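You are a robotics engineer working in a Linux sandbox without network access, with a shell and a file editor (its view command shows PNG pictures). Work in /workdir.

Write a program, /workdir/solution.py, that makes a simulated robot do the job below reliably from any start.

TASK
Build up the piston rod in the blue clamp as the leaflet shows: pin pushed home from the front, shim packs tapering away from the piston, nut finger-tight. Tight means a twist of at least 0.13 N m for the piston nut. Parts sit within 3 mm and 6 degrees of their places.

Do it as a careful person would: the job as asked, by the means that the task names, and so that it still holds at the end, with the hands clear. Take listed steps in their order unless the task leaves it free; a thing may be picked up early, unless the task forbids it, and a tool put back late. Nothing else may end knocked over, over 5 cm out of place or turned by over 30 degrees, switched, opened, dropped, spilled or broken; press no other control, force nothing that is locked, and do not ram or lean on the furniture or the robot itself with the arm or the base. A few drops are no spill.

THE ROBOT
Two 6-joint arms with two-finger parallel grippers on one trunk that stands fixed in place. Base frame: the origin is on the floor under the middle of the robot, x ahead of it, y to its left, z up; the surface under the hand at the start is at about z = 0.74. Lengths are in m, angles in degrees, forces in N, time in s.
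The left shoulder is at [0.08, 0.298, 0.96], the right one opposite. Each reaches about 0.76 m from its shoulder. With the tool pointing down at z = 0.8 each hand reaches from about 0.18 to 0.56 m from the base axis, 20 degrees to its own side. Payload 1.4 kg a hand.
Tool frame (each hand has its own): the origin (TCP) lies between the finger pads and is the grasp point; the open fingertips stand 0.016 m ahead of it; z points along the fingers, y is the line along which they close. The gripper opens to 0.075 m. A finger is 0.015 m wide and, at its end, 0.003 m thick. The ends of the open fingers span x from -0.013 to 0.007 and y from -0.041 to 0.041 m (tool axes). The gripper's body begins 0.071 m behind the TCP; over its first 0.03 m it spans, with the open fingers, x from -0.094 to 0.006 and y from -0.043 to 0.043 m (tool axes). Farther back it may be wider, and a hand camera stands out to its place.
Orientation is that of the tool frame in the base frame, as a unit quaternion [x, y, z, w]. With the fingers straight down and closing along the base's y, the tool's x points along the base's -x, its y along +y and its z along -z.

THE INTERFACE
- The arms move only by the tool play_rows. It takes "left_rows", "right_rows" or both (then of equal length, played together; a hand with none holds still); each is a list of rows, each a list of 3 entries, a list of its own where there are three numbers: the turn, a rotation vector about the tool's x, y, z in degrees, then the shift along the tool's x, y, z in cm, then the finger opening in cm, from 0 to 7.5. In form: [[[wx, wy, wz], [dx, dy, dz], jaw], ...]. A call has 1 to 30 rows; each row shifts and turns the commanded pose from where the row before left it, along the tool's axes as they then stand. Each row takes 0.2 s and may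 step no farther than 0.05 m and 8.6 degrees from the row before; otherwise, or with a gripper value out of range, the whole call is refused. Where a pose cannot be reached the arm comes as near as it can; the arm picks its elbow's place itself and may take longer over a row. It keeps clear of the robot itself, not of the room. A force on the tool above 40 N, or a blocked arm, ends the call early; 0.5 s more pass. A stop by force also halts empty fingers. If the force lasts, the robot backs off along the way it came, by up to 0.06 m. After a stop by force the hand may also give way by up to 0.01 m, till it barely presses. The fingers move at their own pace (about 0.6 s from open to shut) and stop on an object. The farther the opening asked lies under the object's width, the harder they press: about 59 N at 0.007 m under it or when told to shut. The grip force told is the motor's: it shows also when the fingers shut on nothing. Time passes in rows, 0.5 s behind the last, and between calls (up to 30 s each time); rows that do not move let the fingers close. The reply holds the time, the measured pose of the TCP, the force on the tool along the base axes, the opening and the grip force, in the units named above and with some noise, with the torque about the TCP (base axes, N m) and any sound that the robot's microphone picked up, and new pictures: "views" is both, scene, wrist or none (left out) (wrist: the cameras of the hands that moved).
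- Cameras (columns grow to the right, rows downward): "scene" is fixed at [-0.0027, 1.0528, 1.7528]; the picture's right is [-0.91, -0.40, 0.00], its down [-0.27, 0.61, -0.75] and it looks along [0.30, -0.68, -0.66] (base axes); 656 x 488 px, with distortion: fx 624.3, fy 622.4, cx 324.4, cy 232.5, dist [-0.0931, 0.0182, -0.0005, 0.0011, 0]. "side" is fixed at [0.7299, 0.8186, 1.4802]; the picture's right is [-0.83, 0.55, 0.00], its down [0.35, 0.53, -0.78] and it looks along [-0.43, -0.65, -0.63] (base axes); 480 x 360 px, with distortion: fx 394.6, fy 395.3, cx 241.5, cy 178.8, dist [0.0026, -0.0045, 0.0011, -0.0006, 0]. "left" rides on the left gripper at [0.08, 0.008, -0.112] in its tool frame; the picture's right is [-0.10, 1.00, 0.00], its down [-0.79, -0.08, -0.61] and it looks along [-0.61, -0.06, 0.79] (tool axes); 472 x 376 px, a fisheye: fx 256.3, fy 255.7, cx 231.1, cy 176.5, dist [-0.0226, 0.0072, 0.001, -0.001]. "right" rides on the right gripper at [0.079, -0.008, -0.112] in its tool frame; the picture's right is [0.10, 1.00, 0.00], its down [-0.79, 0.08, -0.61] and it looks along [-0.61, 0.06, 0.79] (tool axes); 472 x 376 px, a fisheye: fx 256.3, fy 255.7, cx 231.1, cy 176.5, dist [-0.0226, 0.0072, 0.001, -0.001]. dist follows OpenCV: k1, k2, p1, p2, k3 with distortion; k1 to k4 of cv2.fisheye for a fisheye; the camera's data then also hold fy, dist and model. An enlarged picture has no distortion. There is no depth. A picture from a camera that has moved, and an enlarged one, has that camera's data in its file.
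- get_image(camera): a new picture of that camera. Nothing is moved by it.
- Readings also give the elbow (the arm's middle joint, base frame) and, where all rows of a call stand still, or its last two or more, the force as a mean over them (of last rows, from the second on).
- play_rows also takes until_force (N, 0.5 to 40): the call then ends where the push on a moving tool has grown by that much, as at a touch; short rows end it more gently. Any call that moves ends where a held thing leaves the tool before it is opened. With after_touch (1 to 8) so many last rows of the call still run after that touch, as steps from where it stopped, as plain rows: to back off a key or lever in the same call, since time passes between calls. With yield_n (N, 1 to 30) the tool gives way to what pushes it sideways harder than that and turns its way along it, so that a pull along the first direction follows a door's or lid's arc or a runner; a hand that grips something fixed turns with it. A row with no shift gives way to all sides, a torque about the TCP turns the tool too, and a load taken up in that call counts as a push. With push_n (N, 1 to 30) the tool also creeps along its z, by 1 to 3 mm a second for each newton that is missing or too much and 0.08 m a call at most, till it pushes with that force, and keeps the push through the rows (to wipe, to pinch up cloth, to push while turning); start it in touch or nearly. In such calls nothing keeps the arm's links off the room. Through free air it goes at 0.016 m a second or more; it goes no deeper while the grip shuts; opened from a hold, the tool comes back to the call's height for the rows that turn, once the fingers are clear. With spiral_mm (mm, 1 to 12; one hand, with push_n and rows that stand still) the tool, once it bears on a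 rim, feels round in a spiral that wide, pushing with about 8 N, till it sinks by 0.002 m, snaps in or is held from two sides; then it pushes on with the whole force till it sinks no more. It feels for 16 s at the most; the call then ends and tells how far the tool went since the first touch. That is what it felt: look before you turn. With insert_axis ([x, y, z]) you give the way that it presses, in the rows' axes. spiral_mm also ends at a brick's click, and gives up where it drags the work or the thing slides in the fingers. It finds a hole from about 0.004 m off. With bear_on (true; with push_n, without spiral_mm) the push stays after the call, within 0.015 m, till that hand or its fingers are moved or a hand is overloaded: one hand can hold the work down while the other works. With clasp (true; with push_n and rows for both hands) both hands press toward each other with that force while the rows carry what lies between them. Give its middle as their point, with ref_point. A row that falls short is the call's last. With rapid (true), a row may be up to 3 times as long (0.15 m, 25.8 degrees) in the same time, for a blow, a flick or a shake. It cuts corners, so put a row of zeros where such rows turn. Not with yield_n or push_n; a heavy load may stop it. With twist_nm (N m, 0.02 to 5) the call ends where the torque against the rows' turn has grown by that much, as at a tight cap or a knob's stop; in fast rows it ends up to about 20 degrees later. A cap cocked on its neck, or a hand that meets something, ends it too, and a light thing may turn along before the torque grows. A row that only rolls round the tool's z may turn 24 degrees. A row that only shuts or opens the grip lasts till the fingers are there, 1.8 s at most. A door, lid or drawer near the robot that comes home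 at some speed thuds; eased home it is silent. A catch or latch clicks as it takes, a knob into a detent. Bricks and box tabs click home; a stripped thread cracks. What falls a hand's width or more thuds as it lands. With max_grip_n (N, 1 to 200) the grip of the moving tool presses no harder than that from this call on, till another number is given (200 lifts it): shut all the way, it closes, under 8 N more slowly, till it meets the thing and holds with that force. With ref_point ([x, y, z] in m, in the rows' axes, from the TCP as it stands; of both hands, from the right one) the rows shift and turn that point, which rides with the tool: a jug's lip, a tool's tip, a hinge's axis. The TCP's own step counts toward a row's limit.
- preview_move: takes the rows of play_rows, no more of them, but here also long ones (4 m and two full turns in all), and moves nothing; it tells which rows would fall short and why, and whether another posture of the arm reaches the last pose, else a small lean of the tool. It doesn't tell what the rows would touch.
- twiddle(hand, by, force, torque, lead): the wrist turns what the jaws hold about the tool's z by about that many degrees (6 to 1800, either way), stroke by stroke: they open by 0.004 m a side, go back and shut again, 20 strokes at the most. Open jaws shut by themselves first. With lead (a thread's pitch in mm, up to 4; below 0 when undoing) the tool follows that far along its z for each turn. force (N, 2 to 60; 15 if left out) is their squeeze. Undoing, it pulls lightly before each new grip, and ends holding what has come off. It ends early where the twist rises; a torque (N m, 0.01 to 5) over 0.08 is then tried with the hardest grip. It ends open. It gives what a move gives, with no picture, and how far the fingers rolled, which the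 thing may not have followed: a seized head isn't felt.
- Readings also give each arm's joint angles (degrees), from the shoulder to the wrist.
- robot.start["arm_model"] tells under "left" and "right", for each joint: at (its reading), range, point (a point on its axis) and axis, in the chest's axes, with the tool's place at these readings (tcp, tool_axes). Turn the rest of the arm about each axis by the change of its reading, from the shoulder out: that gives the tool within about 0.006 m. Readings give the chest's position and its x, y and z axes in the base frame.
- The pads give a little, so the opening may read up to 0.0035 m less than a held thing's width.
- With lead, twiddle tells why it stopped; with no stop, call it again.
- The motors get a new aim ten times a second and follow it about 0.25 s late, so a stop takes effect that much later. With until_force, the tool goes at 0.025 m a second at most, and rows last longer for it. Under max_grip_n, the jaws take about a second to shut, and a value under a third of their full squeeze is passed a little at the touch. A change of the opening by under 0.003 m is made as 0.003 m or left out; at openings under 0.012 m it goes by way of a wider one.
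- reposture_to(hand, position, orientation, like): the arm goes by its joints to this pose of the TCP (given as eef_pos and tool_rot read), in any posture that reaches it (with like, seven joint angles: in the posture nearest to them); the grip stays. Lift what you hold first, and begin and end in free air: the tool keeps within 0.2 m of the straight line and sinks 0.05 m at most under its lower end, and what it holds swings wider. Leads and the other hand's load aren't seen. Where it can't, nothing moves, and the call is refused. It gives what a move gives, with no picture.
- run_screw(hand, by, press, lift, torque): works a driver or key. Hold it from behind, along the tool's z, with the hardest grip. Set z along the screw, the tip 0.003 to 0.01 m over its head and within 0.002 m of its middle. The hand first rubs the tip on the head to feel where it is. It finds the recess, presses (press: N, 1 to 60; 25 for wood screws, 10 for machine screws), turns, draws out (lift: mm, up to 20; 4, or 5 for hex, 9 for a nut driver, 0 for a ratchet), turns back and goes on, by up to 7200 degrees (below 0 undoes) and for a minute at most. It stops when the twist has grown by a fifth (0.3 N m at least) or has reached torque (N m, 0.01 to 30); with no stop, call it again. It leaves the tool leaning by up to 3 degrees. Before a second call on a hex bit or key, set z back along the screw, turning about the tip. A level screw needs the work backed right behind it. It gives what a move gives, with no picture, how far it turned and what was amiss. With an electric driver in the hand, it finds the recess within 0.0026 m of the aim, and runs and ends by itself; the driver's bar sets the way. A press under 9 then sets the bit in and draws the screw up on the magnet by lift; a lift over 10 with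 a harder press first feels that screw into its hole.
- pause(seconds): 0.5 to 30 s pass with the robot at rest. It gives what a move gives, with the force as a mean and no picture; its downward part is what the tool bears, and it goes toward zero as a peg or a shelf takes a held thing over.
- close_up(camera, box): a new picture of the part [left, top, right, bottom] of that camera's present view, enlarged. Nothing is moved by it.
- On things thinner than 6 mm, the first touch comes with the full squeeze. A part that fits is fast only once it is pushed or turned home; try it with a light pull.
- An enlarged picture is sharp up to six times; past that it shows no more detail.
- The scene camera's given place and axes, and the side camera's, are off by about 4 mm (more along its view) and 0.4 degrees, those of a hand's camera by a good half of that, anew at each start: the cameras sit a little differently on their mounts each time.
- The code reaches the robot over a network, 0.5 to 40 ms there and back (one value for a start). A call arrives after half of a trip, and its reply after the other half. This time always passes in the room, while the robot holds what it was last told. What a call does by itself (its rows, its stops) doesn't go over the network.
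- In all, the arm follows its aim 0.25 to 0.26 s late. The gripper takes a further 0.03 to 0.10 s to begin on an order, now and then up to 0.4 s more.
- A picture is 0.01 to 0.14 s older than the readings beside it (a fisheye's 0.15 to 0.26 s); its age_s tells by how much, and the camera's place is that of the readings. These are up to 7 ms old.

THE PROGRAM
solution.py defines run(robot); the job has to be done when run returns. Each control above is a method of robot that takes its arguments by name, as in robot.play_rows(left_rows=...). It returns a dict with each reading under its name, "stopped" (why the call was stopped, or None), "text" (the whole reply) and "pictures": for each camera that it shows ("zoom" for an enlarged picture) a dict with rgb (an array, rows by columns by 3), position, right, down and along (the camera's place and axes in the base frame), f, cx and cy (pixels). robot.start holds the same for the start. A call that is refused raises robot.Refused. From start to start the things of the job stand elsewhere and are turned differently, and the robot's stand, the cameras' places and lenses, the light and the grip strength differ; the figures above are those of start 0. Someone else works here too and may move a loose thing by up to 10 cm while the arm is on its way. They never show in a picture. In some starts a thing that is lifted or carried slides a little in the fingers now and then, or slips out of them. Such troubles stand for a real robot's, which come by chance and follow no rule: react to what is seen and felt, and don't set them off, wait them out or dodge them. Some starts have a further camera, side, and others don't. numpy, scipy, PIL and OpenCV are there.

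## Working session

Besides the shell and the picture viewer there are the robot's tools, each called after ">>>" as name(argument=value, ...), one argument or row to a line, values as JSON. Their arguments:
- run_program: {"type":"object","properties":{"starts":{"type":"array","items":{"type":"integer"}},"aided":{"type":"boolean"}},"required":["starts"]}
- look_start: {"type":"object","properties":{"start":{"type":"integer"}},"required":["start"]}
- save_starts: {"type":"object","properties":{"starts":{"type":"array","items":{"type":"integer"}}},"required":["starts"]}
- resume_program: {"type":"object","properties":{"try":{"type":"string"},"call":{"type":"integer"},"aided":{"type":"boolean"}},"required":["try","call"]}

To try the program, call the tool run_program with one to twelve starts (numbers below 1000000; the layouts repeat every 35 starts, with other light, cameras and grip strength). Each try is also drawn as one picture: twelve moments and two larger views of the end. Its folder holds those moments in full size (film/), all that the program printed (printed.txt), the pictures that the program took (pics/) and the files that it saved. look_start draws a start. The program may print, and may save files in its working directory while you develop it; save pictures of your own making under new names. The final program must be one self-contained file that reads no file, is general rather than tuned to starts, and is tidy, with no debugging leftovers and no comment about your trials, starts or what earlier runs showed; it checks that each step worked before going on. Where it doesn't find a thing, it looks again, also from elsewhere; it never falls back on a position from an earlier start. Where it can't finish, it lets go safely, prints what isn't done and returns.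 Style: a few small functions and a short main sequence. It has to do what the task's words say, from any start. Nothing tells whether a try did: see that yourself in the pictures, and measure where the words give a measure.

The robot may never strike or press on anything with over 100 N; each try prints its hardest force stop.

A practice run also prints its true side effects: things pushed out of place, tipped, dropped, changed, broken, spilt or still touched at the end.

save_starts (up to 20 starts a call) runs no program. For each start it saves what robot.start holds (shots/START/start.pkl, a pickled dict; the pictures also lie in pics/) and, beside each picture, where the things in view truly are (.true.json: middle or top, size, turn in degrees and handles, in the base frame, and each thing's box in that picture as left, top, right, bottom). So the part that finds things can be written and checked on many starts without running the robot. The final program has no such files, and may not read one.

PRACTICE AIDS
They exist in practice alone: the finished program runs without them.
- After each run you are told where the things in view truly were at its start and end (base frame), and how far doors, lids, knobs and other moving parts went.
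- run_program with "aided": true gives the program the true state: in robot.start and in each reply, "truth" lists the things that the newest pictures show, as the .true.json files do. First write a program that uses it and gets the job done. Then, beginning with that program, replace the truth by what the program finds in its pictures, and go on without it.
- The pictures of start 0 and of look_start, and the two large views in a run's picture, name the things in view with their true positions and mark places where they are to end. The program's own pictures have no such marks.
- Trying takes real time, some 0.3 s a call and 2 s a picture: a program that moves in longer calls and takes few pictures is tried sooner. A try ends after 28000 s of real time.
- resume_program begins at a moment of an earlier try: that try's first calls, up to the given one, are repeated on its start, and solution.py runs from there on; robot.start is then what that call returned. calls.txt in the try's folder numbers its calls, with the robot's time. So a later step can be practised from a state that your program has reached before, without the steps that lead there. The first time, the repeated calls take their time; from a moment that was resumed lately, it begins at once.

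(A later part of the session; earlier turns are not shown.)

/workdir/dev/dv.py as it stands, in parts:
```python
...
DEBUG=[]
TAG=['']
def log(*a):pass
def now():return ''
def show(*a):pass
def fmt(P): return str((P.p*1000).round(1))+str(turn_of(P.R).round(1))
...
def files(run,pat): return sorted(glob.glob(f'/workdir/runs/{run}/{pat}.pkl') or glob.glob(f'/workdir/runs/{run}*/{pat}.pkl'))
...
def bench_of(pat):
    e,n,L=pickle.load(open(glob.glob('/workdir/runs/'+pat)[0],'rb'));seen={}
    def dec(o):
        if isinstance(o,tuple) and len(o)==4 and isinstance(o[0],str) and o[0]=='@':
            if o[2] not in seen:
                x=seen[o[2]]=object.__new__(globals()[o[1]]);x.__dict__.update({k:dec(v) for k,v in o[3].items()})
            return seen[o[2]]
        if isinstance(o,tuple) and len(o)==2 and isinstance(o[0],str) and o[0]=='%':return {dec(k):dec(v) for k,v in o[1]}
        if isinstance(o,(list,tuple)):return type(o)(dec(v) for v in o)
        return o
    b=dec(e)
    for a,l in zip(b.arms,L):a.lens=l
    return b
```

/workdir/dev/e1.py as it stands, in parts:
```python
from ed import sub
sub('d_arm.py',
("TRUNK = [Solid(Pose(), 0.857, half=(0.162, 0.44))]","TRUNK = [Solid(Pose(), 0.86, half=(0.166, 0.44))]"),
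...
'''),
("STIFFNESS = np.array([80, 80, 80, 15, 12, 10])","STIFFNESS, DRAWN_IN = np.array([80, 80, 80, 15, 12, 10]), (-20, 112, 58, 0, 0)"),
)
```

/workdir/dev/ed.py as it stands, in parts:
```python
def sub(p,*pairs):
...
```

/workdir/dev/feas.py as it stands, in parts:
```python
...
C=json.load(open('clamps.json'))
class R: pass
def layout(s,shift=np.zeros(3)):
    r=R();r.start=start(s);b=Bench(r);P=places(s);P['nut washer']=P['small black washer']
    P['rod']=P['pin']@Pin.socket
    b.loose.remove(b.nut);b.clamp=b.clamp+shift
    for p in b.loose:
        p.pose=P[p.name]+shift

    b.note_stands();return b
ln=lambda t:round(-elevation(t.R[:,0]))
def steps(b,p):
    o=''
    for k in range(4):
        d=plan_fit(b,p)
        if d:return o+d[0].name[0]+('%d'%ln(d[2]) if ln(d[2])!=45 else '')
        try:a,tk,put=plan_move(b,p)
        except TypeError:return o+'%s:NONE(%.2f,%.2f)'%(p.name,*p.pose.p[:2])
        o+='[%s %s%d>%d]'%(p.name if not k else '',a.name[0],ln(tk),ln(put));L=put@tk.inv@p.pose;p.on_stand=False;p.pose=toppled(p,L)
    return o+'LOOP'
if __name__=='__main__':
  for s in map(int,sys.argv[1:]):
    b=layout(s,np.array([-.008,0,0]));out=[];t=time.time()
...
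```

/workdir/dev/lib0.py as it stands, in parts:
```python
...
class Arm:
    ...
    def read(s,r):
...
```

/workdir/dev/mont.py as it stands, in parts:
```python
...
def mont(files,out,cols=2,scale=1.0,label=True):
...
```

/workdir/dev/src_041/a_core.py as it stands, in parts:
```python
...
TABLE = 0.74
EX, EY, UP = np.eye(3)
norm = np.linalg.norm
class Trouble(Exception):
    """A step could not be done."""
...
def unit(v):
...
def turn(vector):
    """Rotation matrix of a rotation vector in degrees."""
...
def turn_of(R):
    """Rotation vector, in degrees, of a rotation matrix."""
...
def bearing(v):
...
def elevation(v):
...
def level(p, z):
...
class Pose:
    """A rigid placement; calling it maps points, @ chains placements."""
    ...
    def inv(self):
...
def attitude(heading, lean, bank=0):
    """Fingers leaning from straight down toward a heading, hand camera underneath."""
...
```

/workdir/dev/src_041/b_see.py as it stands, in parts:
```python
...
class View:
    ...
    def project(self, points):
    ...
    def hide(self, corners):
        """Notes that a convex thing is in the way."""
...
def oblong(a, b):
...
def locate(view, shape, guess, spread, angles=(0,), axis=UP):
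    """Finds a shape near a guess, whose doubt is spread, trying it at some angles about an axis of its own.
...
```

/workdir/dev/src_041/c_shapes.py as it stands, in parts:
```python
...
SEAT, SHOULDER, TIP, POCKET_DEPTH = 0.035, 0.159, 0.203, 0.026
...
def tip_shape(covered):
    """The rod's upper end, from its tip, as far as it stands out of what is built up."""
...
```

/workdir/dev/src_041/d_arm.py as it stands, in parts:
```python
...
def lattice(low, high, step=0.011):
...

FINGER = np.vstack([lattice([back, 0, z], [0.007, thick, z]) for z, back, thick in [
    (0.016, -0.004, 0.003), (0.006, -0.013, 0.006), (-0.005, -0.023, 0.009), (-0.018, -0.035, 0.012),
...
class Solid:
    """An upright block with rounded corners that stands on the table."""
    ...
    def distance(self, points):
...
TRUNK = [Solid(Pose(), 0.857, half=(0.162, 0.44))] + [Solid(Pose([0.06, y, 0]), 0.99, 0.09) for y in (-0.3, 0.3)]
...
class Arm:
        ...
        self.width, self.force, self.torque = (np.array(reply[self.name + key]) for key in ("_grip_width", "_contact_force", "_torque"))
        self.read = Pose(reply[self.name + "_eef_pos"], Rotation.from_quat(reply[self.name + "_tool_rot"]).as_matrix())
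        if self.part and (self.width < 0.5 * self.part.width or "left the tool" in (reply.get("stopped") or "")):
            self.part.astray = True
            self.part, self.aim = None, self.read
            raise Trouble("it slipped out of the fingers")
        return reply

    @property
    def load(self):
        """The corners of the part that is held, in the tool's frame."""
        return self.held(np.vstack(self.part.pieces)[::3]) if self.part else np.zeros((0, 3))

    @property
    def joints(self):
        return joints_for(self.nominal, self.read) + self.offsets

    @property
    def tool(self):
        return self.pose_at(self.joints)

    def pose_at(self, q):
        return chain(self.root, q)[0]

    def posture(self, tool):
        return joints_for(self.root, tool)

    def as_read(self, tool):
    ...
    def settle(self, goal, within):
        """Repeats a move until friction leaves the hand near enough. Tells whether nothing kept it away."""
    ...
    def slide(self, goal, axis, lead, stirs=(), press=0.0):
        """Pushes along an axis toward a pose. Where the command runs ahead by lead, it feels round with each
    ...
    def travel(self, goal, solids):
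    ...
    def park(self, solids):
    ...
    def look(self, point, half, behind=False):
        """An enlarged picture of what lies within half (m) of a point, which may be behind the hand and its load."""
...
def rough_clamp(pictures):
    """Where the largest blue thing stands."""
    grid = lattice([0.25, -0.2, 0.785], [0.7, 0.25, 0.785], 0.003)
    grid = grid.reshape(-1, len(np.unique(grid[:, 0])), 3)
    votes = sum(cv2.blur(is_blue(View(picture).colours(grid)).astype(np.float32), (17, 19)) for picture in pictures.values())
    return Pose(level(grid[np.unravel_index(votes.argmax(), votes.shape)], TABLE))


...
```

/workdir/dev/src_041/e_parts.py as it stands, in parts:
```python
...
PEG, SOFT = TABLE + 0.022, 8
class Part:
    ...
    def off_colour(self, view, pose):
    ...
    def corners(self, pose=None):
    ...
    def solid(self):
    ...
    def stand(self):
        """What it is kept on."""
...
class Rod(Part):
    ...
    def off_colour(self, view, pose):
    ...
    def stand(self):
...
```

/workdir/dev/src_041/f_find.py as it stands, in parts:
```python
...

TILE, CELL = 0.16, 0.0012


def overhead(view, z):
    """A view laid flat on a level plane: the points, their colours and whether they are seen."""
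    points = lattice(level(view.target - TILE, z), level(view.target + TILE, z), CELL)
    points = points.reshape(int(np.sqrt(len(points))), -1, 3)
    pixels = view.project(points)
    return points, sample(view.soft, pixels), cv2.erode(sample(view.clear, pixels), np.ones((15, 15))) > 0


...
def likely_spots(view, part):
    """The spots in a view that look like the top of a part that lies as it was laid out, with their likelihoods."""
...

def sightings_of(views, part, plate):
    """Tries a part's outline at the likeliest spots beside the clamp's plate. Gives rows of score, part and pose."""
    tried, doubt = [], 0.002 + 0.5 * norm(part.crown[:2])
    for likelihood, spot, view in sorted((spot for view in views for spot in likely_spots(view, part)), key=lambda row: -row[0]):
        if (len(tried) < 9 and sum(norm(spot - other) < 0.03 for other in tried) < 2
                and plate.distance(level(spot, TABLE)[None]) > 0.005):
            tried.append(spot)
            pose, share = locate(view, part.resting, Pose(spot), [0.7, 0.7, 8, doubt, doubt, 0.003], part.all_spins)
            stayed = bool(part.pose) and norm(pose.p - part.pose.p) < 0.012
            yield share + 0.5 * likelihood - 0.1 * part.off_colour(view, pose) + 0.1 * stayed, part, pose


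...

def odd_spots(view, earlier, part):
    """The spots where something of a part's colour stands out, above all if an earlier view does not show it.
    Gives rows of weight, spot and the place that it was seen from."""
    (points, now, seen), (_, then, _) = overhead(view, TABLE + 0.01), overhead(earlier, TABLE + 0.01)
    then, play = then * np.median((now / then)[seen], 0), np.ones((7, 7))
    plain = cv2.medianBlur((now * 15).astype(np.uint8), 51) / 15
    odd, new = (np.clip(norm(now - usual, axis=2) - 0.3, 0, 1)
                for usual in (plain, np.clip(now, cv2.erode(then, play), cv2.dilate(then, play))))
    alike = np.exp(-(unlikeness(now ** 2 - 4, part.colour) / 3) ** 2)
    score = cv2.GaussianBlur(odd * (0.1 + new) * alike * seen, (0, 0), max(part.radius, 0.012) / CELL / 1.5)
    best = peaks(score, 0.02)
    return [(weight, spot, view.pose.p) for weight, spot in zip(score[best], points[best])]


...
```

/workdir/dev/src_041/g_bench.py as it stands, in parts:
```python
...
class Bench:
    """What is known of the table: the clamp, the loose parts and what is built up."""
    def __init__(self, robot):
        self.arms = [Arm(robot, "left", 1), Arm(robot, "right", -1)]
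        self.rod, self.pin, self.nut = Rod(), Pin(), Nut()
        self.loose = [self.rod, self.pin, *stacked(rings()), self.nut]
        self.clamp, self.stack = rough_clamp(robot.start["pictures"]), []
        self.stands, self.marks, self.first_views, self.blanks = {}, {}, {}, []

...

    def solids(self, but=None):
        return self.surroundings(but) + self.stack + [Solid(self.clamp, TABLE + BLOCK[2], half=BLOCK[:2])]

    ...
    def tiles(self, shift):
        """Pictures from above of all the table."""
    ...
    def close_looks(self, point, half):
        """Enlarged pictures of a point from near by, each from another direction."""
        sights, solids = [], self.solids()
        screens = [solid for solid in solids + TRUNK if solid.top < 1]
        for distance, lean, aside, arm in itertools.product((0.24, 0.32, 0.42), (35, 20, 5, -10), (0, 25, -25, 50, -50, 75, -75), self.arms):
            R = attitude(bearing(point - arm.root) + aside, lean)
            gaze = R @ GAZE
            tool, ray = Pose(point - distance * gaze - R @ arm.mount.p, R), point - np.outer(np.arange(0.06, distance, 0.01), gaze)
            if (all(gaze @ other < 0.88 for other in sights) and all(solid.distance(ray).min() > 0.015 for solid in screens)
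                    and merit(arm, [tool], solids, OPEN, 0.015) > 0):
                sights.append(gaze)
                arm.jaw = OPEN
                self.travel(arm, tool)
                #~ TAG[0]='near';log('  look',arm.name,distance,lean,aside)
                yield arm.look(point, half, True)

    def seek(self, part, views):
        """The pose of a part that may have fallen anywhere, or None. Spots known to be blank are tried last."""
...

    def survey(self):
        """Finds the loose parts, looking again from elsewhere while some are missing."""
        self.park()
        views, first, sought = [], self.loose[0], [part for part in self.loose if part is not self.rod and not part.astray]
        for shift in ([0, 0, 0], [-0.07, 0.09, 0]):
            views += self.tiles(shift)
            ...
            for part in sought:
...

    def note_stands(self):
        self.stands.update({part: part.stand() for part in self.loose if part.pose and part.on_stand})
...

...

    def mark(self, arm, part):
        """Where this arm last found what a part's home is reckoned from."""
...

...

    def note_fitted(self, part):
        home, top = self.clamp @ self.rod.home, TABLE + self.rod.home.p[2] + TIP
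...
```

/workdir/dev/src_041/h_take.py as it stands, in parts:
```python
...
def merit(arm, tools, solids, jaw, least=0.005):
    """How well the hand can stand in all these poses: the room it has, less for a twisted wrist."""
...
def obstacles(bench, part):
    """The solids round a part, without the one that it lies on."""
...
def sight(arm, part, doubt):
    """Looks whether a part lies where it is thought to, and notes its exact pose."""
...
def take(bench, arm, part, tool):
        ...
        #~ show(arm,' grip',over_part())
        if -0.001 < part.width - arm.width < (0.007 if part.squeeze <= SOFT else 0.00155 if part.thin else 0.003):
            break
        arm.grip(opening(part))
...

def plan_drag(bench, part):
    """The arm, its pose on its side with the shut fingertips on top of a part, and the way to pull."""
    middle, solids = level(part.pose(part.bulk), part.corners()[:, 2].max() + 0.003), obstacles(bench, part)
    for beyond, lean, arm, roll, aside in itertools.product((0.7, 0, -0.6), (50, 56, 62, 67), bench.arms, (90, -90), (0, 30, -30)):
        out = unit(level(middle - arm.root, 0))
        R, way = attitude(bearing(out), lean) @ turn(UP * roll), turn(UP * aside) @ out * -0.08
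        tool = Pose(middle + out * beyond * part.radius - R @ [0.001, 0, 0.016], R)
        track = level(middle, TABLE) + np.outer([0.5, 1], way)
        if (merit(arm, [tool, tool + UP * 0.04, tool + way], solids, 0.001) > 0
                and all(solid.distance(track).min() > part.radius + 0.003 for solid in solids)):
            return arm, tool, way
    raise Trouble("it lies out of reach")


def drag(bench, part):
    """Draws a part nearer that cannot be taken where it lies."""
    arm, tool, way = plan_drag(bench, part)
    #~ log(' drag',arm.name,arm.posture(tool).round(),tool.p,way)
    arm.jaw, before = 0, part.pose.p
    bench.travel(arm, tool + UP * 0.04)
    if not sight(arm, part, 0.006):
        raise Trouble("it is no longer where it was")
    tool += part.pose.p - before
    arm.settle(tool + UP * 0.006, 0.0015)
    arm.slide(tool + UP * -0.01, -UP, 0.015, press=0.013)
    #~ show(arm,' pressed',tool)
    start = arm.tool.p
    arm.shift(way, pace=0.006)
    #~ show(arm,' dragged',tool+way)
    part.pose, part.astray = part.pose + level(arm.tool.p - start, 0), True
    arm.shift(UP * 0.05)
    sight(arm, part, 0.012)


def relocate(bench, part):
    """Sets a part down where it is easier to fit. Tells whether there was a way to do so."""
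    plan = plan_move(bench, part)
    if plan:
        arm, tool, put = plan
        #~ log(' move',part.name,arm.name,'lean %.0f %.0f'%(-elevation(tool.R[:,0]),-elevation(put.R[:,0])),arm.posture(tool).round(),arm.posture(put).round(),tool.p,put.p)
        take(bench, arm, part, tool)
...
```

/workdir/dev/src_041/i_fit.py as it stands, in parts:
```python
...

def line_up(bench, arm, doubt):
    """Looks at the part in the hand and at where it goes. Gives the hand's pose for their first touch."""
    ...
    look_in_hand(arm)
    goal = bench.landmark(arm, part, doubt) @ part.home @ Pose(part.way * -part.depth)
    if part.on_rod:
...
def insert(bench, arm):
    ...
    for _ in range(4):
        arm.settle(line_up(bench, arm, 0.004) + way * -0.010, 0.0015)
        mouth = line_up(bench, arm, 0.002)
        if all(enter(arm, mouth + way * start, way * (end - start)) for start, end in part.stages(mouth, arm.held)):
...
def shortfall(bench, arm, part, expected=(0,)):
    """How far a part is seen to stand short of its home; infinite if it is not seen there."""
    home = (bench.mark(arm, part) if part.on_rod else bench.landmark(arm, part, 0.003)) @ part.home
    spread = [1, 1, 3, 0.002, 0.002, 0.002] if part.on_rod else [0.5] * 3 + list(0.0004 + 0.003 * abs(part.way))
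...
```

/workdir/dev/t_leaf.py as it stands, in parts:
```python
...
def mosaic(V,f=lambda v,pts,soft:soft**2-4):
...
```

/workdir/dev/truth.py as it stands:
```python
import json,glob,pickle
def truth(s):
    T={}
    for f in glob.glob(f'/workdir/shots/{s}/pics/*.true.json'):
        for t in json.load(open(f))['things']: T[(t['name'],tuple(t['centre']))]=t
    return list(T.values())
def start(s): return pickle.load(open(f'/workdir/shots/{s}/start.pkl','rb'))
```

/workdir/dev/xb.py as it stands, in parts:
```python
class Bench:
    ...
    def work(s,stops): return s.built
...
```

```bash
cd /workdir/dev; sed -i 's/(-20, 112, 58, 0, 0)/(-25, 110, 65, 0, 0)/' e1.py; cat >> e1.py <<'E'
sub('f_find.py',
(("def sightings_of(","def odd_spots("),
'''def sightings_of(views, part, possible):
    """Tries a part's outline at the likeliest of the possible spots. Gives rows of score, part and pose."""
    tried, doubt = [], 0.002 + 0.5 * norm(part.crown[:2])
    for likelihood, spot, view in sorted((spot for view in views for spot in likely_spots(view, part)), key=lambda row: -row[0]):
        if len(tried) < 9 and sum(norm(spot - other) < 0.03 for other in tried) < 2 and possible(part, spot):
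            tried.append(spot)
            pose, share = locate(view, part.resting, Pose(spot), [0.7, 0.7, 8, doubt, doubt, 0.003], part.all_spins)
            stayed = bool(part.pose) and norm(pose.p - part.pose.p) < 0.012
            yield share + 0.5 * likelihood - 0.1 * part.off_colour(view, pose) + 0.1 * (stayed + (part.rest == PEG)), part, pose


def find_parts(views, parts, possible):
    """The poses of those parts that the views show lying as they were laid out."""
    places, best = [], {}
    for score, part, pose in sorted((row for part in parts for row in sightings_of(views, part, possible)), key=lambda row: -row[0]):
        place = next((k for k, p in enumerate(places) if norm((pose.p - p)[:2]) < 0.025), len(places))
        places += [pose.p] * (place == len(places))
        best.setdefault((parts.index(part), place), (score, Pose(level(pose.p, part.rest), pose.R)))
        #~ DEBUG.append((part.name,score,pose))
    gains = np.zeros((len(parts), len(places)))
    for cell, (score, _) in best.items():
        gains[cell] = max(score - 0.75, 0)
    return {parts[i]: best[i, k][1] for i, k in zip(*linear_sum_assignment(-gains)) if gains[i, k] > 0}


def find_leaflet(views, clamp):
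    """The pose of the middle of the leaflet's foot, behind the clamp. Its paper is redder than the table."""
    grid = sheet(clamp.p + [0.1, -0.45, 0], clamp.p + [0.4, 0.45, 0], 0.003)
    seen, colours = np.array([view.inside(view.project(grid)) for view in views]), np.array([view.colours(grid) for view in views])
    redness = (np.log((colours[..., 0] + 10) / (colours[..., 1] + 10)).clip(-0.2, 0.05) * seen).sum(0) / seen.sum(0).clip(1)
    patch, rated = sheet([-0.06, -0.255, 0], [0.06, 0.255, 0], 0.003), []
    for R in (turn(UP * angle) for angle in np.arange(-15, 16, 1.5)):
        gap = leaflet_solid(Pose(R=R)).distance(patch.reshape(-1, 3)).reshape(patch.shape[:2])
        inside, outside = (gap < 0) & (gap > -0.025), (gap > 0) & (gap < 0.025)
        score = cv2.filter2D(redness, -1, inside / inside.sum() - outside / outside.sum())
        rated.append((score.max(), Pose(grid[np.unravel_index(score.argmax(), score.shape)], R)))
    #~ log('leaflet',max(r[0] for r in rated),fmt(clamp.inv@max(rated,key=lambda row:row[0])[1]))
    return max(rated, key=lambda row: row[0])[1]


'''),
("""    points = lattice(level(view.target - TILE, z), level(view.target + TILE, z), CELL)
    points = points.reshape(int(np.sqrt(len(points))), -1, 3)
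""","""    points = sheet(level(view.target - TILE, z), level(view.target + TILE, z), CELL)
"""),
("TILE, CELL = 0.16, 0.0012\n","""TILE, CELL = 0.16, 0.0012
LEAFLET = np.array([[x, y, z] for x, z in ((0.008, 0), (0.2, 0), (0.13, 0.25)) for y in (-0.205, 0.205)])


def leaflet_solid(foot):
    return Solid(foot @ Pose(EX * 0.11), 1.05, half=(0.11, 0.213))
"""),
)
sub('d_arm.py',
("""FINGER = np.vstack(""","""def sheet(low, high, step):
    \"\"\"A level lattice as rows and columns.\"\"\"
    points = lattice(low, high, step)
    return points.reshape(-1, len(np.unique(points[:, 0])), 3)


FINGER = np.vstack("""),
("""    grid = lattice([0.25, -0.2, 0.785], [0.7, 0.25, 0.785], 0.003)
    grid = grid.reshape(-1, len(np.unique(grid[:, 0])), 3)
""","""    grid = sheet([0.25, -0.2, 0.785], [0.7, 0.25, 0.785], 0.003)
"""),
)
sub('g_bench.py',
("""        self.clamp, self.stack = rough_clamp(robot.start["pictures"]), []
""","""        self.clamp, self.leaflet, self.stack = rough_clamp(robot.start["pictures"]), None, []
"""),
(("    @property\n    def plate","    def solids("),
'''    @property
    def plate(self):
        return Solid(self.clamp, TABLE + 0.0105, half=(0.05, 0.07))

    def surroundings(self, but=None):
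        """The solids beside the work."""
        bolts = [Solid(self.clamp @ Pose(level(bolt, 0)), TABLE + 0.016, 0.0075) for bolt in oblong(0.039, 0.059)]
        parts = [part.solid() for part in self.loose if part.pose and part is not but]
        leaflet = leaflet_solid(self.leaflet or self.clamp + EX * 0.18)
        return [self.plate, leaflet] + bolts + sum(self.stands.values(), parts)

'''),
("        screens = [solid for solid in solids + TRUNK if solid.top < 1]\n",""),
("for solid in screens)","for solid in solids + TRUNK)"),
(("    def survey(self):","    def note_stands"),
'''    def identify(self, views):
        """Notes where the undisturbed parts lie. Those missed at first are sought again where no other one is."""
        def possible(part, spot):
            return (self.plate.distance(level(spot, TABLE)[None]) > 0.005
                    and all(norm((spot - pose.p)[:2]) > 0.02 for other, pose in found.items() if other is not part)
                    and (part.rest != PEG or len(pegs) < 4 or norm(spot - np.median(list(pegs.values()), 0)) < 0.14))

        found, pegs = {}, {part: stand[0].pose.p for part, stand in self.stands.items() if stand and stand[0].top > PEG}
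        for _ in range(2):
            sought = [part for part in self.loose if part is not self.rod and not part.astray and part not in found]
            found |= find_parts(views, sought, possible)
            pegs |= {part: pose.p for part, pose in found.items() if part.rest == PEG}
            found = {part: pose for part, pose in found.items() if possible(part, pose.p)}
        #~ log('survey',now(),'missing',[p.name for p in sought if p not in found],{p.name:(P.p.round(3).tolist()) for p,P in found.items() if p.pose and norm(p.pose.p-P.p)>.008})
        for part in self.loose:
            if part in found or (part in sought and part is self.loose[0]):
                part.pose = found.get(part)
        self.note_stands()

    def survey(self):
        """Finds the loose parts, looking again from elsewhere while some are missing."""
        self.park()
        views, first = [], self.loose[0]
        for again, shift in enumerate(([0, 0, 0], [-0.07, 0.09, 0])):
            views += self.tiles(shift)
            self.leaflet = self.leaflet or find_leaflet(views, self.clamp)
            for view in views:
                view.hide(self.leaflet(LEAFLET))
            self.identify(views)
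            if first.astray or (again and not first.pose and first is not self.rod):
                first.pose = self.seek(first, views)
                first.astray |= bool(first.pose)
                first.on_stand = any(norm((first.pose or self.clamp).p - stand.pose.p) < 0.009 for stand in self.stands.get(first, ()))
                self.park()
            if first is self.rod and not (first.astray and first.pose) and self.pin.pose:
                first.pose, first.on_stand, first.astray = self.pin.pose @ self.pin.socket, True, False
            if all(part.pose for part in (self.loose if first is self.rod else [first])):
                break

'''),
(("    def mark(self, arm, part):","    def note_fitted"),
'''    def mark(self, arm, part, count=1):
        """What a part's home is reckoned from, by this arm's last sightings of it."""
        seen = self.marks.get((arm, part.on_rod))
        if seen:
            return Pose(np.median(seen[-count:], 0), self.clamp.R)
        return self.clamp @ self.rod.home @ Pose(UP * TIP) if part.on_rod else self.clamp

    def landmark(self, arm, part):
        """The same, as the arm's camera sees it now. The farther off it seems, the better it has to be seen."""
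        seen, guess = self.marks.setdefault((arm, part.on_rod), []), self.mark(arm, part, 7)
        doubt = 0.002 if part.on_rod and len(seen) > 2 else 0.004
        point, half, shape = ((UP * -0.026, 0.032, tip_shape(TIP - max(part.depth, 0.012))) if part.on_rod
                              else ([-0.011, 0, 0.045], 0.06, clamp_shape))
        #~ TAG[0]=part.name.replace(' ','')+'_mark'
        view = arm.look(guess(point), half, True)
        pose, share = locate(view, shape, guess, [0.7, 0.7, 1, doubt, doubt, 0.002])
        #~ log(' mark',fmt(guess.inv@pose),round(share,2),'' if share>=0.45+0.12*norm(pose.p-guess.p)/doubt else 'REJECT')
        if share < 0.45 + 0.12 * norm(pose.p - guess.p) / doubt:
            return guess
        seen.append(pose.p)
        return pose

'''),
)
sub('i_fit.py',
("def line_up(bench, arm, doubt):","def line_up(bench, arm):"),
("bench.landmark(arm, part, doubt)","bench.landmark(arm, part)"),
("line_up(bench, arm, 0.004)","line_up(bench, arm)"),
("line_up(bench, arm, 0.002)","line_up(bench, arm)"),
("bench.landmark(arm, part, 0.003)","bench.landmark(arm, part)"),
)
sub('h_take.py',
("""        if -0.001 < part.width - arm.width < (0.007 if part.squeeze <= SOFT else 0.00155 if part.thin else 0.003):
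""","""        give = 0.007 if part.squeeze <= SOFT else 0.00155 if part.thin else 0.003
        if part.width - give < arm.width < 2 * part.radius + 0.001:
"""),
(("def plan_drag(","def relocate("),
'''def plan_drag(bench, part):
    """The arm, its pose with a corner of the shut fingertips on top of a part, and the way to pull."""
    top, solids = level(part.pose(part.bulk), part.corners()[:, 2].max() + 0.003), obstacles(bench, part)
    tracks = [level(top, TABLE) + np.outer([0.4, 0.7, 1], turn(UP * heading) @ EX * 0.08) for heading in range(0, 360, 20)]
    ways = [level(track[2] - top, 0) for track in tracks if track[2, 0] > bench.clamp.p[0] - 0.19
            and all(solid.distance(track).min() > part.radius + 0.003 for solid in solids)]
    for beyond, lean, arm, roll, aside in itertools.product(
            (0.3, -0.6), (20, 35, 45, 50, 54, 58, 62, 67), bench.arms, (50, -50, 90, -90), (0, 40, -40)):
        R = attitude(bearing(top - arm.root) + aside, lean) @ turn(UP * roll)
        tool = Pose(top + unit(level(R[:, 2], 0)) * beyond * part.radius - R @ [0.004, 0, 0.016], R)
        if merit(arm, [tool, tool + UP * 0.04], solids, 0.001, 0.002) > 0:
            for way in sorted(ways, key=lambda way: abs(norm((top + way - arm.root)[:2]) - 0.36))[:5]:
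                if merit(arm, [tool + way / 2, tool + way], solids, 0.001, 0.002) > 0:
                    return arm, tool, way
    raise Trouble("it lies out of reach")


def drag(bench, part):
    """Draws a part elsewhere that cannot be taken where it lies."""
    arm, tool, way = plan_drag(bench, part)
    #~ log(' drag',arm.name,'lean %.0f'%(90+elevation(tool.R[:,2])),arm.posture(tool).round(),tool.p,way)
    arm.jaw, before = 0, part.pose.p
    bench.travel(arm, tool + UP * 0.04)
    if not sight(arm, part, 0.006):
        raise Trouble("it is no longer where it was")
    tool += part.pose.p - before
    arm.settle(tool + UP * 0.006, 0.0015)
    arm.slide(tool + UP * -0.01, -UP, 0.015, press=0.013)
    #~ show(arm,' pressed',tool)
    arm.shift(way, pace=0.006)
    #~ show(arm,' dragged',tool+way)
    arm.shift(UP * 0.05 - way / 3)
    before, part.astray = part.pose, True
    for share in (0.8, 0.4, 0):
        part.pose = before + way * share
        if sight(arm, part, 0.009):
            break


'''),
)
E
python3 e1.py; cat > t_id.py <<'E'
from t_leaf import *
import dv,re
from t_tiles import places,start
class R:pass
ims=[]
for d in sys.argv[2:]:
  for run in sorted(glob.glob('/workdir/runs/'+d)):
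    run=run.split('/')[-1];s=int(run.split('start')[1])
    try:b0=bench_of(run+'/state_rod.pk')
    except Exception:continue
    V=tiles(run);t=time.time();L=find_leaflet(V,b0.clamp);e=b0.clamp.inv@L
    out='%s (%d %d %.0f)'%(run,e.p[0]*1e3,e.p[1]*1e3,turn_of(e.R)[2])
    if sys.argv[1]=='id':
        r=R();r.start=start(s%35);b=Bench(r);b.clamp=b0.clamp;b.leaflet=L
        for v in V:v.hide(L(LEAFLET))
        DEBUG.clear();b.identify(V);old={p.name:p.pose for p in b0.loose}
        sc={p.name:max([x[1] for x in DEBUG if x[0]==p.name and p.pose and norm((x[2].p-p.pose.p)[:2])<.003] or [0]) for p in b.loose[1:]}
        out+=' diff '+str({p.name:p.pose and p.pose.p[:2].round(3).tolist() for p in b.loose[1:] if not p.pose or not old.get(p.name) or norm(old[p.name].p-p.pose.p)>.008})+' min %s %.2f t%.0f'%(min(sc,key=sc.get),min(sc.values()),time.time()-t)
        print(out,flush=True)
    else:
        print(out,end='; ')
        for v in V:v.hide(L(LEAFLET))
        ims.append(np.ascontiguousarray(mosaic(V)))
if ims:mont(ims,'/workdir/tmp/a.jpg',6,.23)
E
python3 t_id.py leaf '041*' '039*' '035*'
```

```text
041_start45 (169 122 -5); 041_start46 (212 57 0); 041_start47 (189 12 3); 041_start48 (225 28 0); 041_start49 (182 -89 4); 041_start50 (223 65 -0); 041_start51 (195 2 -0); 041_start52 (209 -82 -8); 041_start53 (205 73 -5); 041_start54 (216 50 -5); 041_start55 (206 -6 -3); 041_start72 (220 120 1); 039_start33 (215 64 6); 039_start34 (218 -1 -7); 039_start35 (197 -68 -8); 039_start36 (197 75 -12); 039_start37 (220 120 1); 039_start38 (197 40 5); 039_start39 (222 37 3); 039_start40 (213 -48 3); 039_start42 (228 -51 -0); 039_start43 (201 29 1); 039_start44 (224 -87 3); 035_start11 (212 55 0); 035_start12 (189 12 3); 035_start13 (225 28 0); 035_start15 (223 65 -0); 035_start17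 (209 -81 -8); 035_start18 (205 73 -5); 035_start19 (216 50 -5); 035_start20 (203 -7 -3); 035_start23 (112 -131 0); 035_start24 (212 -6 6); 
```

View /workdir/tmp/a.jpg

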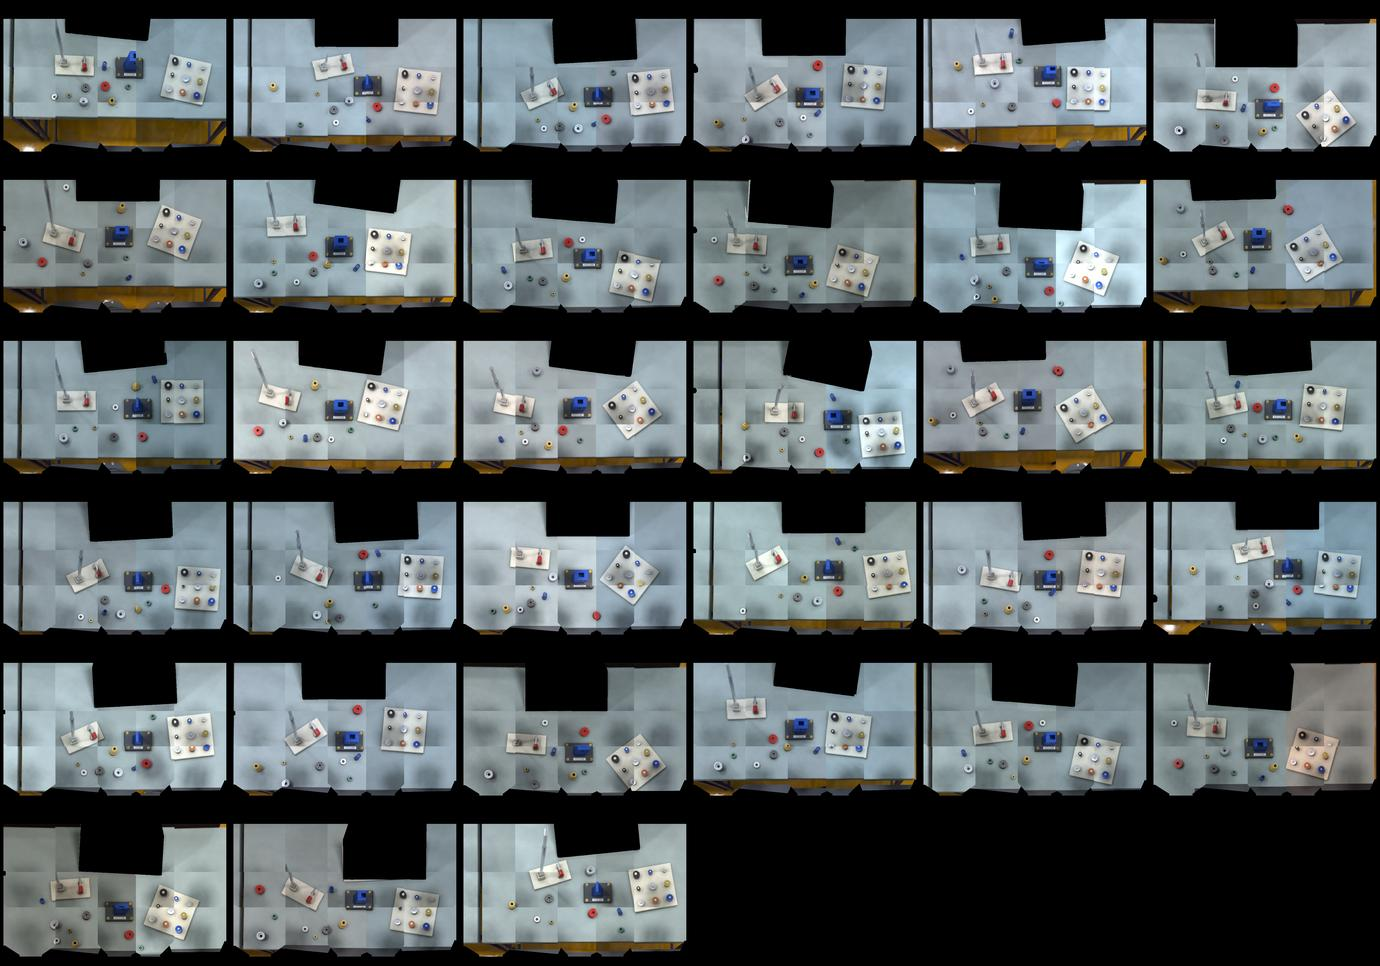

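```bash
cd /workdir/dev; python3 - <<'E'
from t_leaf import *
from t_tiles import start
V=tiles('035_start23');ims=[cv2.resize(np.ascontiguousarray(mosaic(V)),(640,448))]
ims.append(cv2.resize(start(23)['pictures']['scene']['rgb'],(640,448)))
mont(ims,'/workdir/tmp/a.jpg',2,1)
E
```

```text
(no output)
```

View /workdir/tmp/a.jpg

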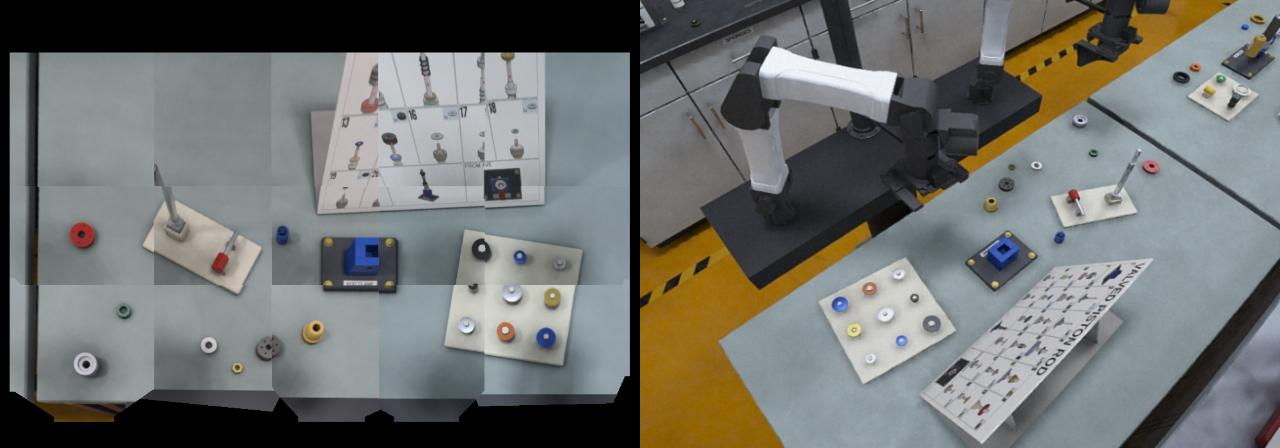

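```bash
cd /workdir/dev; python3 - <<'E'
from ed import sub
sub('f_find.py',("sheet(clamp.p + [0.1, -0.45, 0], clamp.p + [0.4, 0.45, 0], 0.003)","sheet(clamp.p + [0.03, -0.51, 0], clamp.p + [0.39, 0.51, 0], 0.003)"))
sub('g_bench.py',("self.clamp + EX * 0.18","self.clamp + EX * 0.1"))
E
(python3 t_id.py id '041*' '035_start2*' > ../tmp/id1.txt 2>&1 &) ; timeout 570 python3 t_id.py id '039*' '035_start1[289]' > ../tmp/id2.txt 2>&1; cat ../tmp/id1.txt ../tmp/id2.txt
```

```text
041_start45 (169 122 -5) diff {} min spring 1.05 t39
041_start46 (212 57 0) diff {} min spring 0.95 t40
041_start47 (187 12 3) diff {} min nut 1.06 t38
041_start48 (224 25 2) diff {} min spring 1.03 t42
041_start49 (181 -89 4) diff {} min spring 0.88 t43
041_start50 (225 65 -0) diff {} min spring 1.12 t49
041_start51 (195 2 -0) diff {} min spring 1.06 t45
041_start52 (209 -82 -8) diff {} min nut 1.09 t35
041_start53 (204 73 -5) diff {} min spring 1.03 t38
041_start54 (214 50 -5) diff {} min piston 1.05 t39
041_start55 (206 -6 -3) diff {'large silver shims': [0.38, -0.197], 'medium silver shims': None} min medium silver shims 0.00 t42
041_start72 (220 120 1) diff {} min seal head 1.02 t41
035_start20 (203 -6 -3) diff {} min nut 1.05 t40
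039_start33 (215 64 6) diff {} min piston 1.12 t40
039_start34 (219 -1 -7) diff {} min spring 1.04 t40
039_start35 (195 -71 -8) diff {} min seal head 0.84 t38
039_start36 (196 75 -10) diff {} min nut 1.05 t40
039_start37 (217 123 1) diff {} min seal head 1.01 t49
039_start38 (197 40 5) diff {} min spring 1.09 t46
039_start39 (224 37 3) diff {} min nut 0.95 t41
039_start40 (212 -45 3) diff {} min spring 1.01 t37
039_start42 (230 -51 -0) diff {} min spring 0.95 t38
039_start43 (203 29 1) diff {} min nut 1.12 t39
039_start44 (224 -87 3) diff {} min nut 1.12 t40
035_start12 (188 12 3) diff {} min spring 1.03 t40
035_start18 (204 73 -5) diff {} min nut 1.06 t40
035_start19 (217 56 -5) diff {} min spring 1.04 t40
```

```bash
cd /workdir/dev; cat > t_55b.py <<'E'
from t_leaf import *
b=bench_of('041_start55/state_largesilvershims.pk');V=tiles('041_start55',999);b.leaflet=find_leaflet(V[:15],b.clamp)
for v in V:v.hide(b.leaflet(LEAFLET))
n=[int(f.split('/')[-1][:4]) for f in files('041_start55','*_tile')]
for p in b.loose:
    if 'silver' in p.name:p.pose=None
for W in (V[:30],[v for v,k in zip(V,n) if 1226<k<1275]):
    DEBUG.clear();b.identify(W);print(len(W),{p.name:p.pose and p.pose.p.round(3).tolist() for p in b.loose},[(x[0][:3],round(float(x[1]),2),x[2].p[:2].round(2).tolist()) for x in DEBUG if 'silver' in x[0]][:6])
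E
python3 t_55b.py & python3 - <<'E'
from t_leaf import *
import json
out={}
for run in sorted(glob.glob('/workdir/runs/0[234][0-9]_start*'))[::-1]:
    r=run.split('/')[-1];s=int(r.split('start')[1])%35
    if s in out or int(r[:3])<29:continue
    pk=sorted(glob.glob(run+'/state_*.pk'))
    if not pk or len(files(r,'*_tile'))<15:continue
    try:b=bench_of(r+'/'+pk[0].split('/')[-1]);e=b.clamp.inv@find_leaflet(tiles(r),b.clamp)
    except Exception as x:print(r,x);continue
    out[s]=[*e.p[:2].round(3).tolist(),round(turn_of(e.R)[2],1)]
json.dump(out,open('leaflets.json','w'));print({k:out[k][0] for k in sorted(out)})
E
wait
```

```text
{0: 0.196, 1: 0.196, 2: 0.22, 3: 0.198, 4: 0.225, 5: 0.213, 6: 0.208, 7: 0.231, 8: 0.204, 9: 0.225, 10: 0.169, 11: 0.213, 12: 0.188, 13: 0.225, 14: 0.182, 15: 0.225, 16: 0.195, 17: 0.21, 18: 0.205, 19: 0.215, 20: 0.207, 21: 0.228, 22: 0.165, 23: 0.106, 24: 0.213, 25: 0.237, 26: 0.195, 27: 0.222, 28: 0.219, 29: 0.195, 31: 0.21, 32: 0.153, 33: 0.216, 34: 0.219}
30 {'medium silver shims': [0.339, -0.101, 0.762], 'small silver shims': [0.417, -0.291, 0.762], 'nut washer': [0.405, -0.13, 0.762], 'nut': [0.277, 0.338, 0.74]} [('med', 1.4, [0.34, -0.1]), ('sma', 1.38, [0.42, -0.29]), ('sma', 1.33, [0.42, -0.29]), ('med', 0.98, [0.42, -0.29]), ('sma', 0.83, [0.4, -0.13]), ('sma', 0.81, [0.4, -0.12])]
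15 {'medium silver shims': None, 'small silver shims': [0.416, -0.292, 0.762], 'nut washer': [0.404, -0.131, 0.762], 'nut': [0.28, 0.337, 0.74]} [('sma', 1.4, [0.42, -0.29]), ('med', 1.0, [0.42, -0.29]), ('sma', 0.94, [0.47, -0.16]), ('sma', 0.94, [0.41, -0.29]), ('sma', 0.83, [0.4, -0.13]), ('med', 0.72, [0.33, -0.1])]
```

```bash
cd /workdir/dev; python3 - <<'E'
from ed import sub
sub('g_bench.py',
("""            return (self.plate.distance(level(spot, TABLE)[None]) > 0.005
                    and all(norm((spot - pose.p)[:2]) > 0.02 for other, pose in found.items() if other is not part)
""","""            taken = [pose.p for other, pose in found.items() if other is not part]
            taken += [peg for other, peg in pegs.items() if other not in self.loose]
            return (self.plate.distance(level(spot, TABLE)[None]) > 0.005 and all(norm((spot - p)[:2]) > 0.02 for p in taken)
"""))
s=open('feas.py').read()
s=s.replace("    b.note_stands();return b","    l=LF.get(str(s),[.2,0,0]);b.leaflet=b.clamp@Pose([l[0],l[1],0],turn(UP*l[2]))\n    b.note_stands();return b").replace("class R: pass","LF=json.load(open('leaflets.json'))\nclass R: pass")
s=s.replace("""        except TypeError:return o+'%s:NONE(%.2f,%.2f)'%(p.name,*p.pose.p[:2])
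""","""        except TypeError:
            try:a,tk,way=plan_drag(b,p)
            except Trouble:return o+'%s:NONE(%.2f,%.2f)'%(p.name,*p.pose.p[:2])
            q=a.posture(tk);o+='[drag %s %s%.0f roll %.0f way %s]'%(p.name,a.name[0],90+elevation(tk.R[:,2]),q[5],(way[:2]*1e3).round());p.pose=p.pose+way*.8;continue
""")
open('feas.py','w').write(s)
E
(python3 feas.py $(seq 0 2 34) > ../tmp/f1.txt 2>&1 &); python3 feas.py $(seq 1 2 33) > ../tmp/f2.txt 2>&1; sleep 5; cat ../tmp/f1.txt ../tmp/f2.txt | sort -n | sed -E 's/\[0\.[0-9]+ +-?0\.[0-9]+ *\]//; s/( [lr])+ / /g' | cut -c1-150
```

```text
0  l57 l38 r40 t 4
1 [ 0.425 -0.062] r57 l17 r40 r40 t 5
2  l57 l38 [end cover r52>45]l l50 r56 r56 r56 t 12
3  l57 l38 r40 t 6
4 [ 0.431 -0.032] l57 l19 l50 r40 t 5
5 [ 0.422 -0.02 ] l57 l17 r40 t 6
6  l57 l17 [spring collar l-35>-35]l l50 t 18
7  l57 l19 l40 r40 t 6
8 [ 0.476 -0.032] l57 l38 r40 t 4
9  l57 l19 r40 t 7
10  l57 l38 r50 r50 r50 r50 r50 r50 r50 r50 t 7
11 [ 0.452 -0.026] l57 l22 t 6
12 [ 0.422 -0.017] l57 l19 r40 t 5
13  l57 l19 [seal head l-25>-25]l r40 t 14
14  l57 l38 [drag spring l45 roll -87 way [-75.  27.]]l t 8
15  l57 l17 [piston l-25>-25]l t 15
16  l57 l38 r50 [bump rubber l52>45]l [drag spring collar l62 roll -48 way [-40.  69.]][drag spring collar l50 roll -87 way [-80.   0.]]l40 r50 r50 r5
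17  l57 l38 l40 r50 t 6
18  l57 l17 l40 t 6
19  l57 l17 r40 r40 l40 t 7
21 [ 0.527 -0.02 ] l57 l38 r40 r40 t 3
23  l57 l17 r40 l50 t 5
25  l57 l38 l40 r50 t 4
27  l57 l38 t 4
29  l57 l38 l40 l40 l40 l50 t 5
31 [ 0.419 -0.02 ] l57 l17 l50 r40 t 5
33 [ 0.467 -0.014] l57 l38 r40 r40 t 5
```

```bash
cd /workdir/dev; sleep 45; cat ../tmp/f1.txt | sort -n | tail -8 | sed -E 's/\[0\.[0-9]+ +-?0\.[0-9]+ *\]//; s/( [lr])+ / /g' | cut -c1-170; python3 t_52.py 2>&1 | tail -22 | cut -c1-130; cat z5.py
```

```text
20  l57 l17 [bump rubber l-25>-25]l [rod seal l-25>-25]l r40 t 28
22 [ 0.419 -0.086] r57 l19 l50 r40 t 7
24 [ 0.479 -0.035] l57 l38 r40 t 4
26  l57 l38 r50 r40 t 5
28  l57 l38 r40 t 4
30  l57 l38 r56 l52 l52 r56 t 7
32  l57 l17 l50 t 6
34  l57 l38 r50 r50 t 6
[  4.  63.  76.  70. -22. -34.] [0.3944 0.2341 0.7608]
[0.3206 0.0984 0.8079] [-59.  43. 102.  55.  30.  56.]
ends 0.021006280027074612 0.043855445567220236
Traceback (most recent call last):
  File "/workdir/dev/t_52.py", line 7, in <module>
    w=a.route(a.posture(g),b.solids(b.pin)+[TOP]);w=[a.joints]+[np.array(x) for x in w]
                           ~~~~~~~~^^^^^^^
  File "<string>", line 1167, in solids
  File "<string>", line 1163, in surroundings
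AttributeError: 'Bench' object has no attribute 'leaflet'
NAMES={'spring':'top-out spring','piston':'banded piston','rod':'eyed piston rod','pin':'clamp pin'}
COUNT,P_DROP,P_PIN,P_ROD,P_SLIDE=5,1.,.3,0,.6
SLIDE=[0];_rng=[None];_dropped=set()
def trial(bench,arm,put):
    part=arm.part
    if part is bench.rod and SLIDE[0]:
        put.p[2]-=SLIDE[0];arm.held=arm.held@Pose(UP*SLIDE[0]);part.core=UP*.066;log(' SLIDE',SLIDE[0]);SLIDE[0]=0
    if part in _dropped or _rng[0].uniform()>(P_ROD if part is bench.rod else P_PIN if part is bench.pin else P_DROP):_dropped.add(part);return
    _dropped.add(part)
    for other in bench.arms:
        if other is not arm:other.park(bench.solids())
    DROP[0]=_rng[0].uniform(.1,.9)
_seek=Bench.seek
def _seek2(self,part,views):
    for t in TRUTH.values():
        if t['name']==NAMES.get(part.name,part.name) or ('shim' in part.name and 'shim' in t['name'] and abs(t['size'][0]-part.width)<.0007):log(' truth',t['centre'],t['tilt'],t['foot_top_z'])
    stash(self,'seek%d'%_N[0]);return _seek(self,part,views)
Bench.seek=_seek2
_survey=Bench.survey
def _survey2(self):TRUTH.clear();_survey(self)
Bench.survey=_survey2
def build(bench):
    bench.arms[1].park([UNKNOWN])
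    bench.clamp = measure_arms(bench.arms, bench.clamp)
    bench.survey();rng=_rng[0]=np.random.default_rng(int(bench.clamp.p[0]*1e6))
    rest=bench.loose[2:];far=[k for k,p in enumerate(rest) if p.pose and min(norm((p.pose.p-a.root)[:2]) for a in bench.arms)>.64];chosen=[rest[k] for k in sorted(set(list(rng.permutation(len(rest))[:COUNT-len(far)])+far))]
    if rng.uniform()<P_SLIDE:SLIDE[0]=rng.uniform(.012,.045);bench.rod.core=UP*(.066+SLIDE[0])
    top=SEAT;last=None;low=rest[:8]
    for part in bench.loose[:2]+chosen:
        if time.time()-_T[1]>LIMIT:break
        if part.on_rod and part is not bench.nut:
            part.recess*=bool(last and last.name=='seal head')
            if part not in low:top=max(top,SHOULDER)
            top-=part.recess;part.home,part.depth=Pose(UP*(top-TIP)),TIP-top
        bench.loose.remove(part);bench.loose.insert(0,part)
        try:
            install(bench,part);log('DONE',part.name,now())
            if part.on_rod:top+=part.height;last=part
        except Exception as t:
            log('FAILED',t if isinstance(t,Trouble) else 'CRASH '+traceback.format_exc(),now());let_go(bench)
            if part is bench.rod:raise
            bench.loose.remove(part)
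LIMIT=2400
ATTEMPTS=4
```

```bash
cd /workdir/dev; sed -i 's/^    b=dec(e)$/    b=dec(e);b.__dict__.setdefault("leaflet",b.clamp+EX*.2)/' dv.py; time python3 t_52.py 2>&1 | tail -24 | cut -c1-130
```

```text
[  4.  63.  76.  70. -22. -34.] [0.3944 0.2341 0.7608]
[0.3206 0.0984 0.8079] [-59.  43. 102.  55.  30.  56.]
ends 0.021006280027074612 0.043855445567220236
[  4.  53.  80.  76. -22. -34.] [0.385 0.236 0.82 ] rod 0.081 w [0.517 0.329 0.995] [0.481 0.327 0.93 ]
[  4.  45.  80.  84. -21. -33.] [0.375 0.238 0.88 ] rod 0.109 w [0.507 0.331 1.055] [0.471 0.329 0.99 ]
[  4.  37.  83.  82. -19. -30.] [0.371 0.246 0.904] rod 0.118 w [0.486 0.329 1.097] [0.458 0.327 1.028]
[  4.  29.  87.  80. -17. -26.] [0.366 0.254 0.927] rod 0.119 w [0.462 0.327 1.135] [0.441 0.325 1.064]
[  4.  22.  90.  78. -14. -22.] [0.36  0.262 0.949] rod 0.123 w [0.433 0.324 1.17 ] [0.421 0.323 1.097]
[  4.  14.  93.  75. -12. -18.] [0.351 0.27  0.969] rod 0.101 w [0.401 0.322 1.201] [0.397 0.321 1.127]
[  4.   6.  97.  73. -10. -15.] [0.342 0.278 0.988] rod 0.100 w [0.366 0.319 1.226] [0.371 0.319 1.152]
[  4.  -2. 100.  71.  -7. -11.] [0.332 0.287 1.005] rod 0.105 w [0.329 0.316 1.247] [0.343 0.317 1.174]
[  4.  -9. 103.  69.  -5.  -7.] [0.32  0.296 1.022] rod 0.107 w [0.291 0.313 1.263] [0.313 0.315 1.192]
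[  4. -17. 107.  67.  -2.  -4.] [0.308 0.304 1.036] rod 0.108 w [0.252 0.31  1.274] [0.282 0.312 1.206]
[  4. -25. 110.  65.   0.   0.] [0.295 0.313 1.05 ] rod 0.106 w [0.213 0.308 1.28 ] [0.25  0.31  1.216]
[ -3. -17. 109.  64.   3.   6.] [0.314 0.298 1.028] rod 0.097 w [0.254 0.288 1.265] [0.284 0.286 1.197]
[-10. -10. 108.  63.   7.  12.] [0.33  0.28  1.005] rod 0.086 w [0.288 0.258 1.244] [0.312 0.254 1.174]
[-17.  -2. 107.  62.  10.  19.] [0.343 0.257 0.98 ] rod 0.075 w [0.316 0.221 1.219] [0.333 0.216 1.147]
[-24.   5. 106.  60.  13.  25.] [0.352 0.232 0.954] rod 0.069 w [0.334 0.178 1.189] [0.344 0.174 1.116]
[-31.  13. 105.  59.  17.  31.] [0.355 0.205 0.927] rod 0.057 w [0.342 0.132 1.155] [0.345 0.13  1.081]
[-38.  20. 104.  58.  20.  37.] [0.354 0.177 0.898] rod 0.077 w [0.339 0.084 1.118] [0.337 0.086 1.044]
[-45.  28. 103.  57.  23.  44.] [0.348 0.149 0.869] rod 0.105 w [0.325 0.039 1.077] [0.318 0.046 1.004]
[-52.  35. 102.  56.  27.  50.] [0.337 0.122 0.839] rod 0.081 w [ 0.301 -0.002  1.034] [0.29  0.011 0.962]
[-59.  43. 102.  55.  30.  56.] [0.321 0.098 0.808] rod 0.044 w [ 0.268 -0.036  0.989] [ 0.255 -0.016  0.919]
real	0m1.008s
user	0m1.095s
sys	0m0.082s
```

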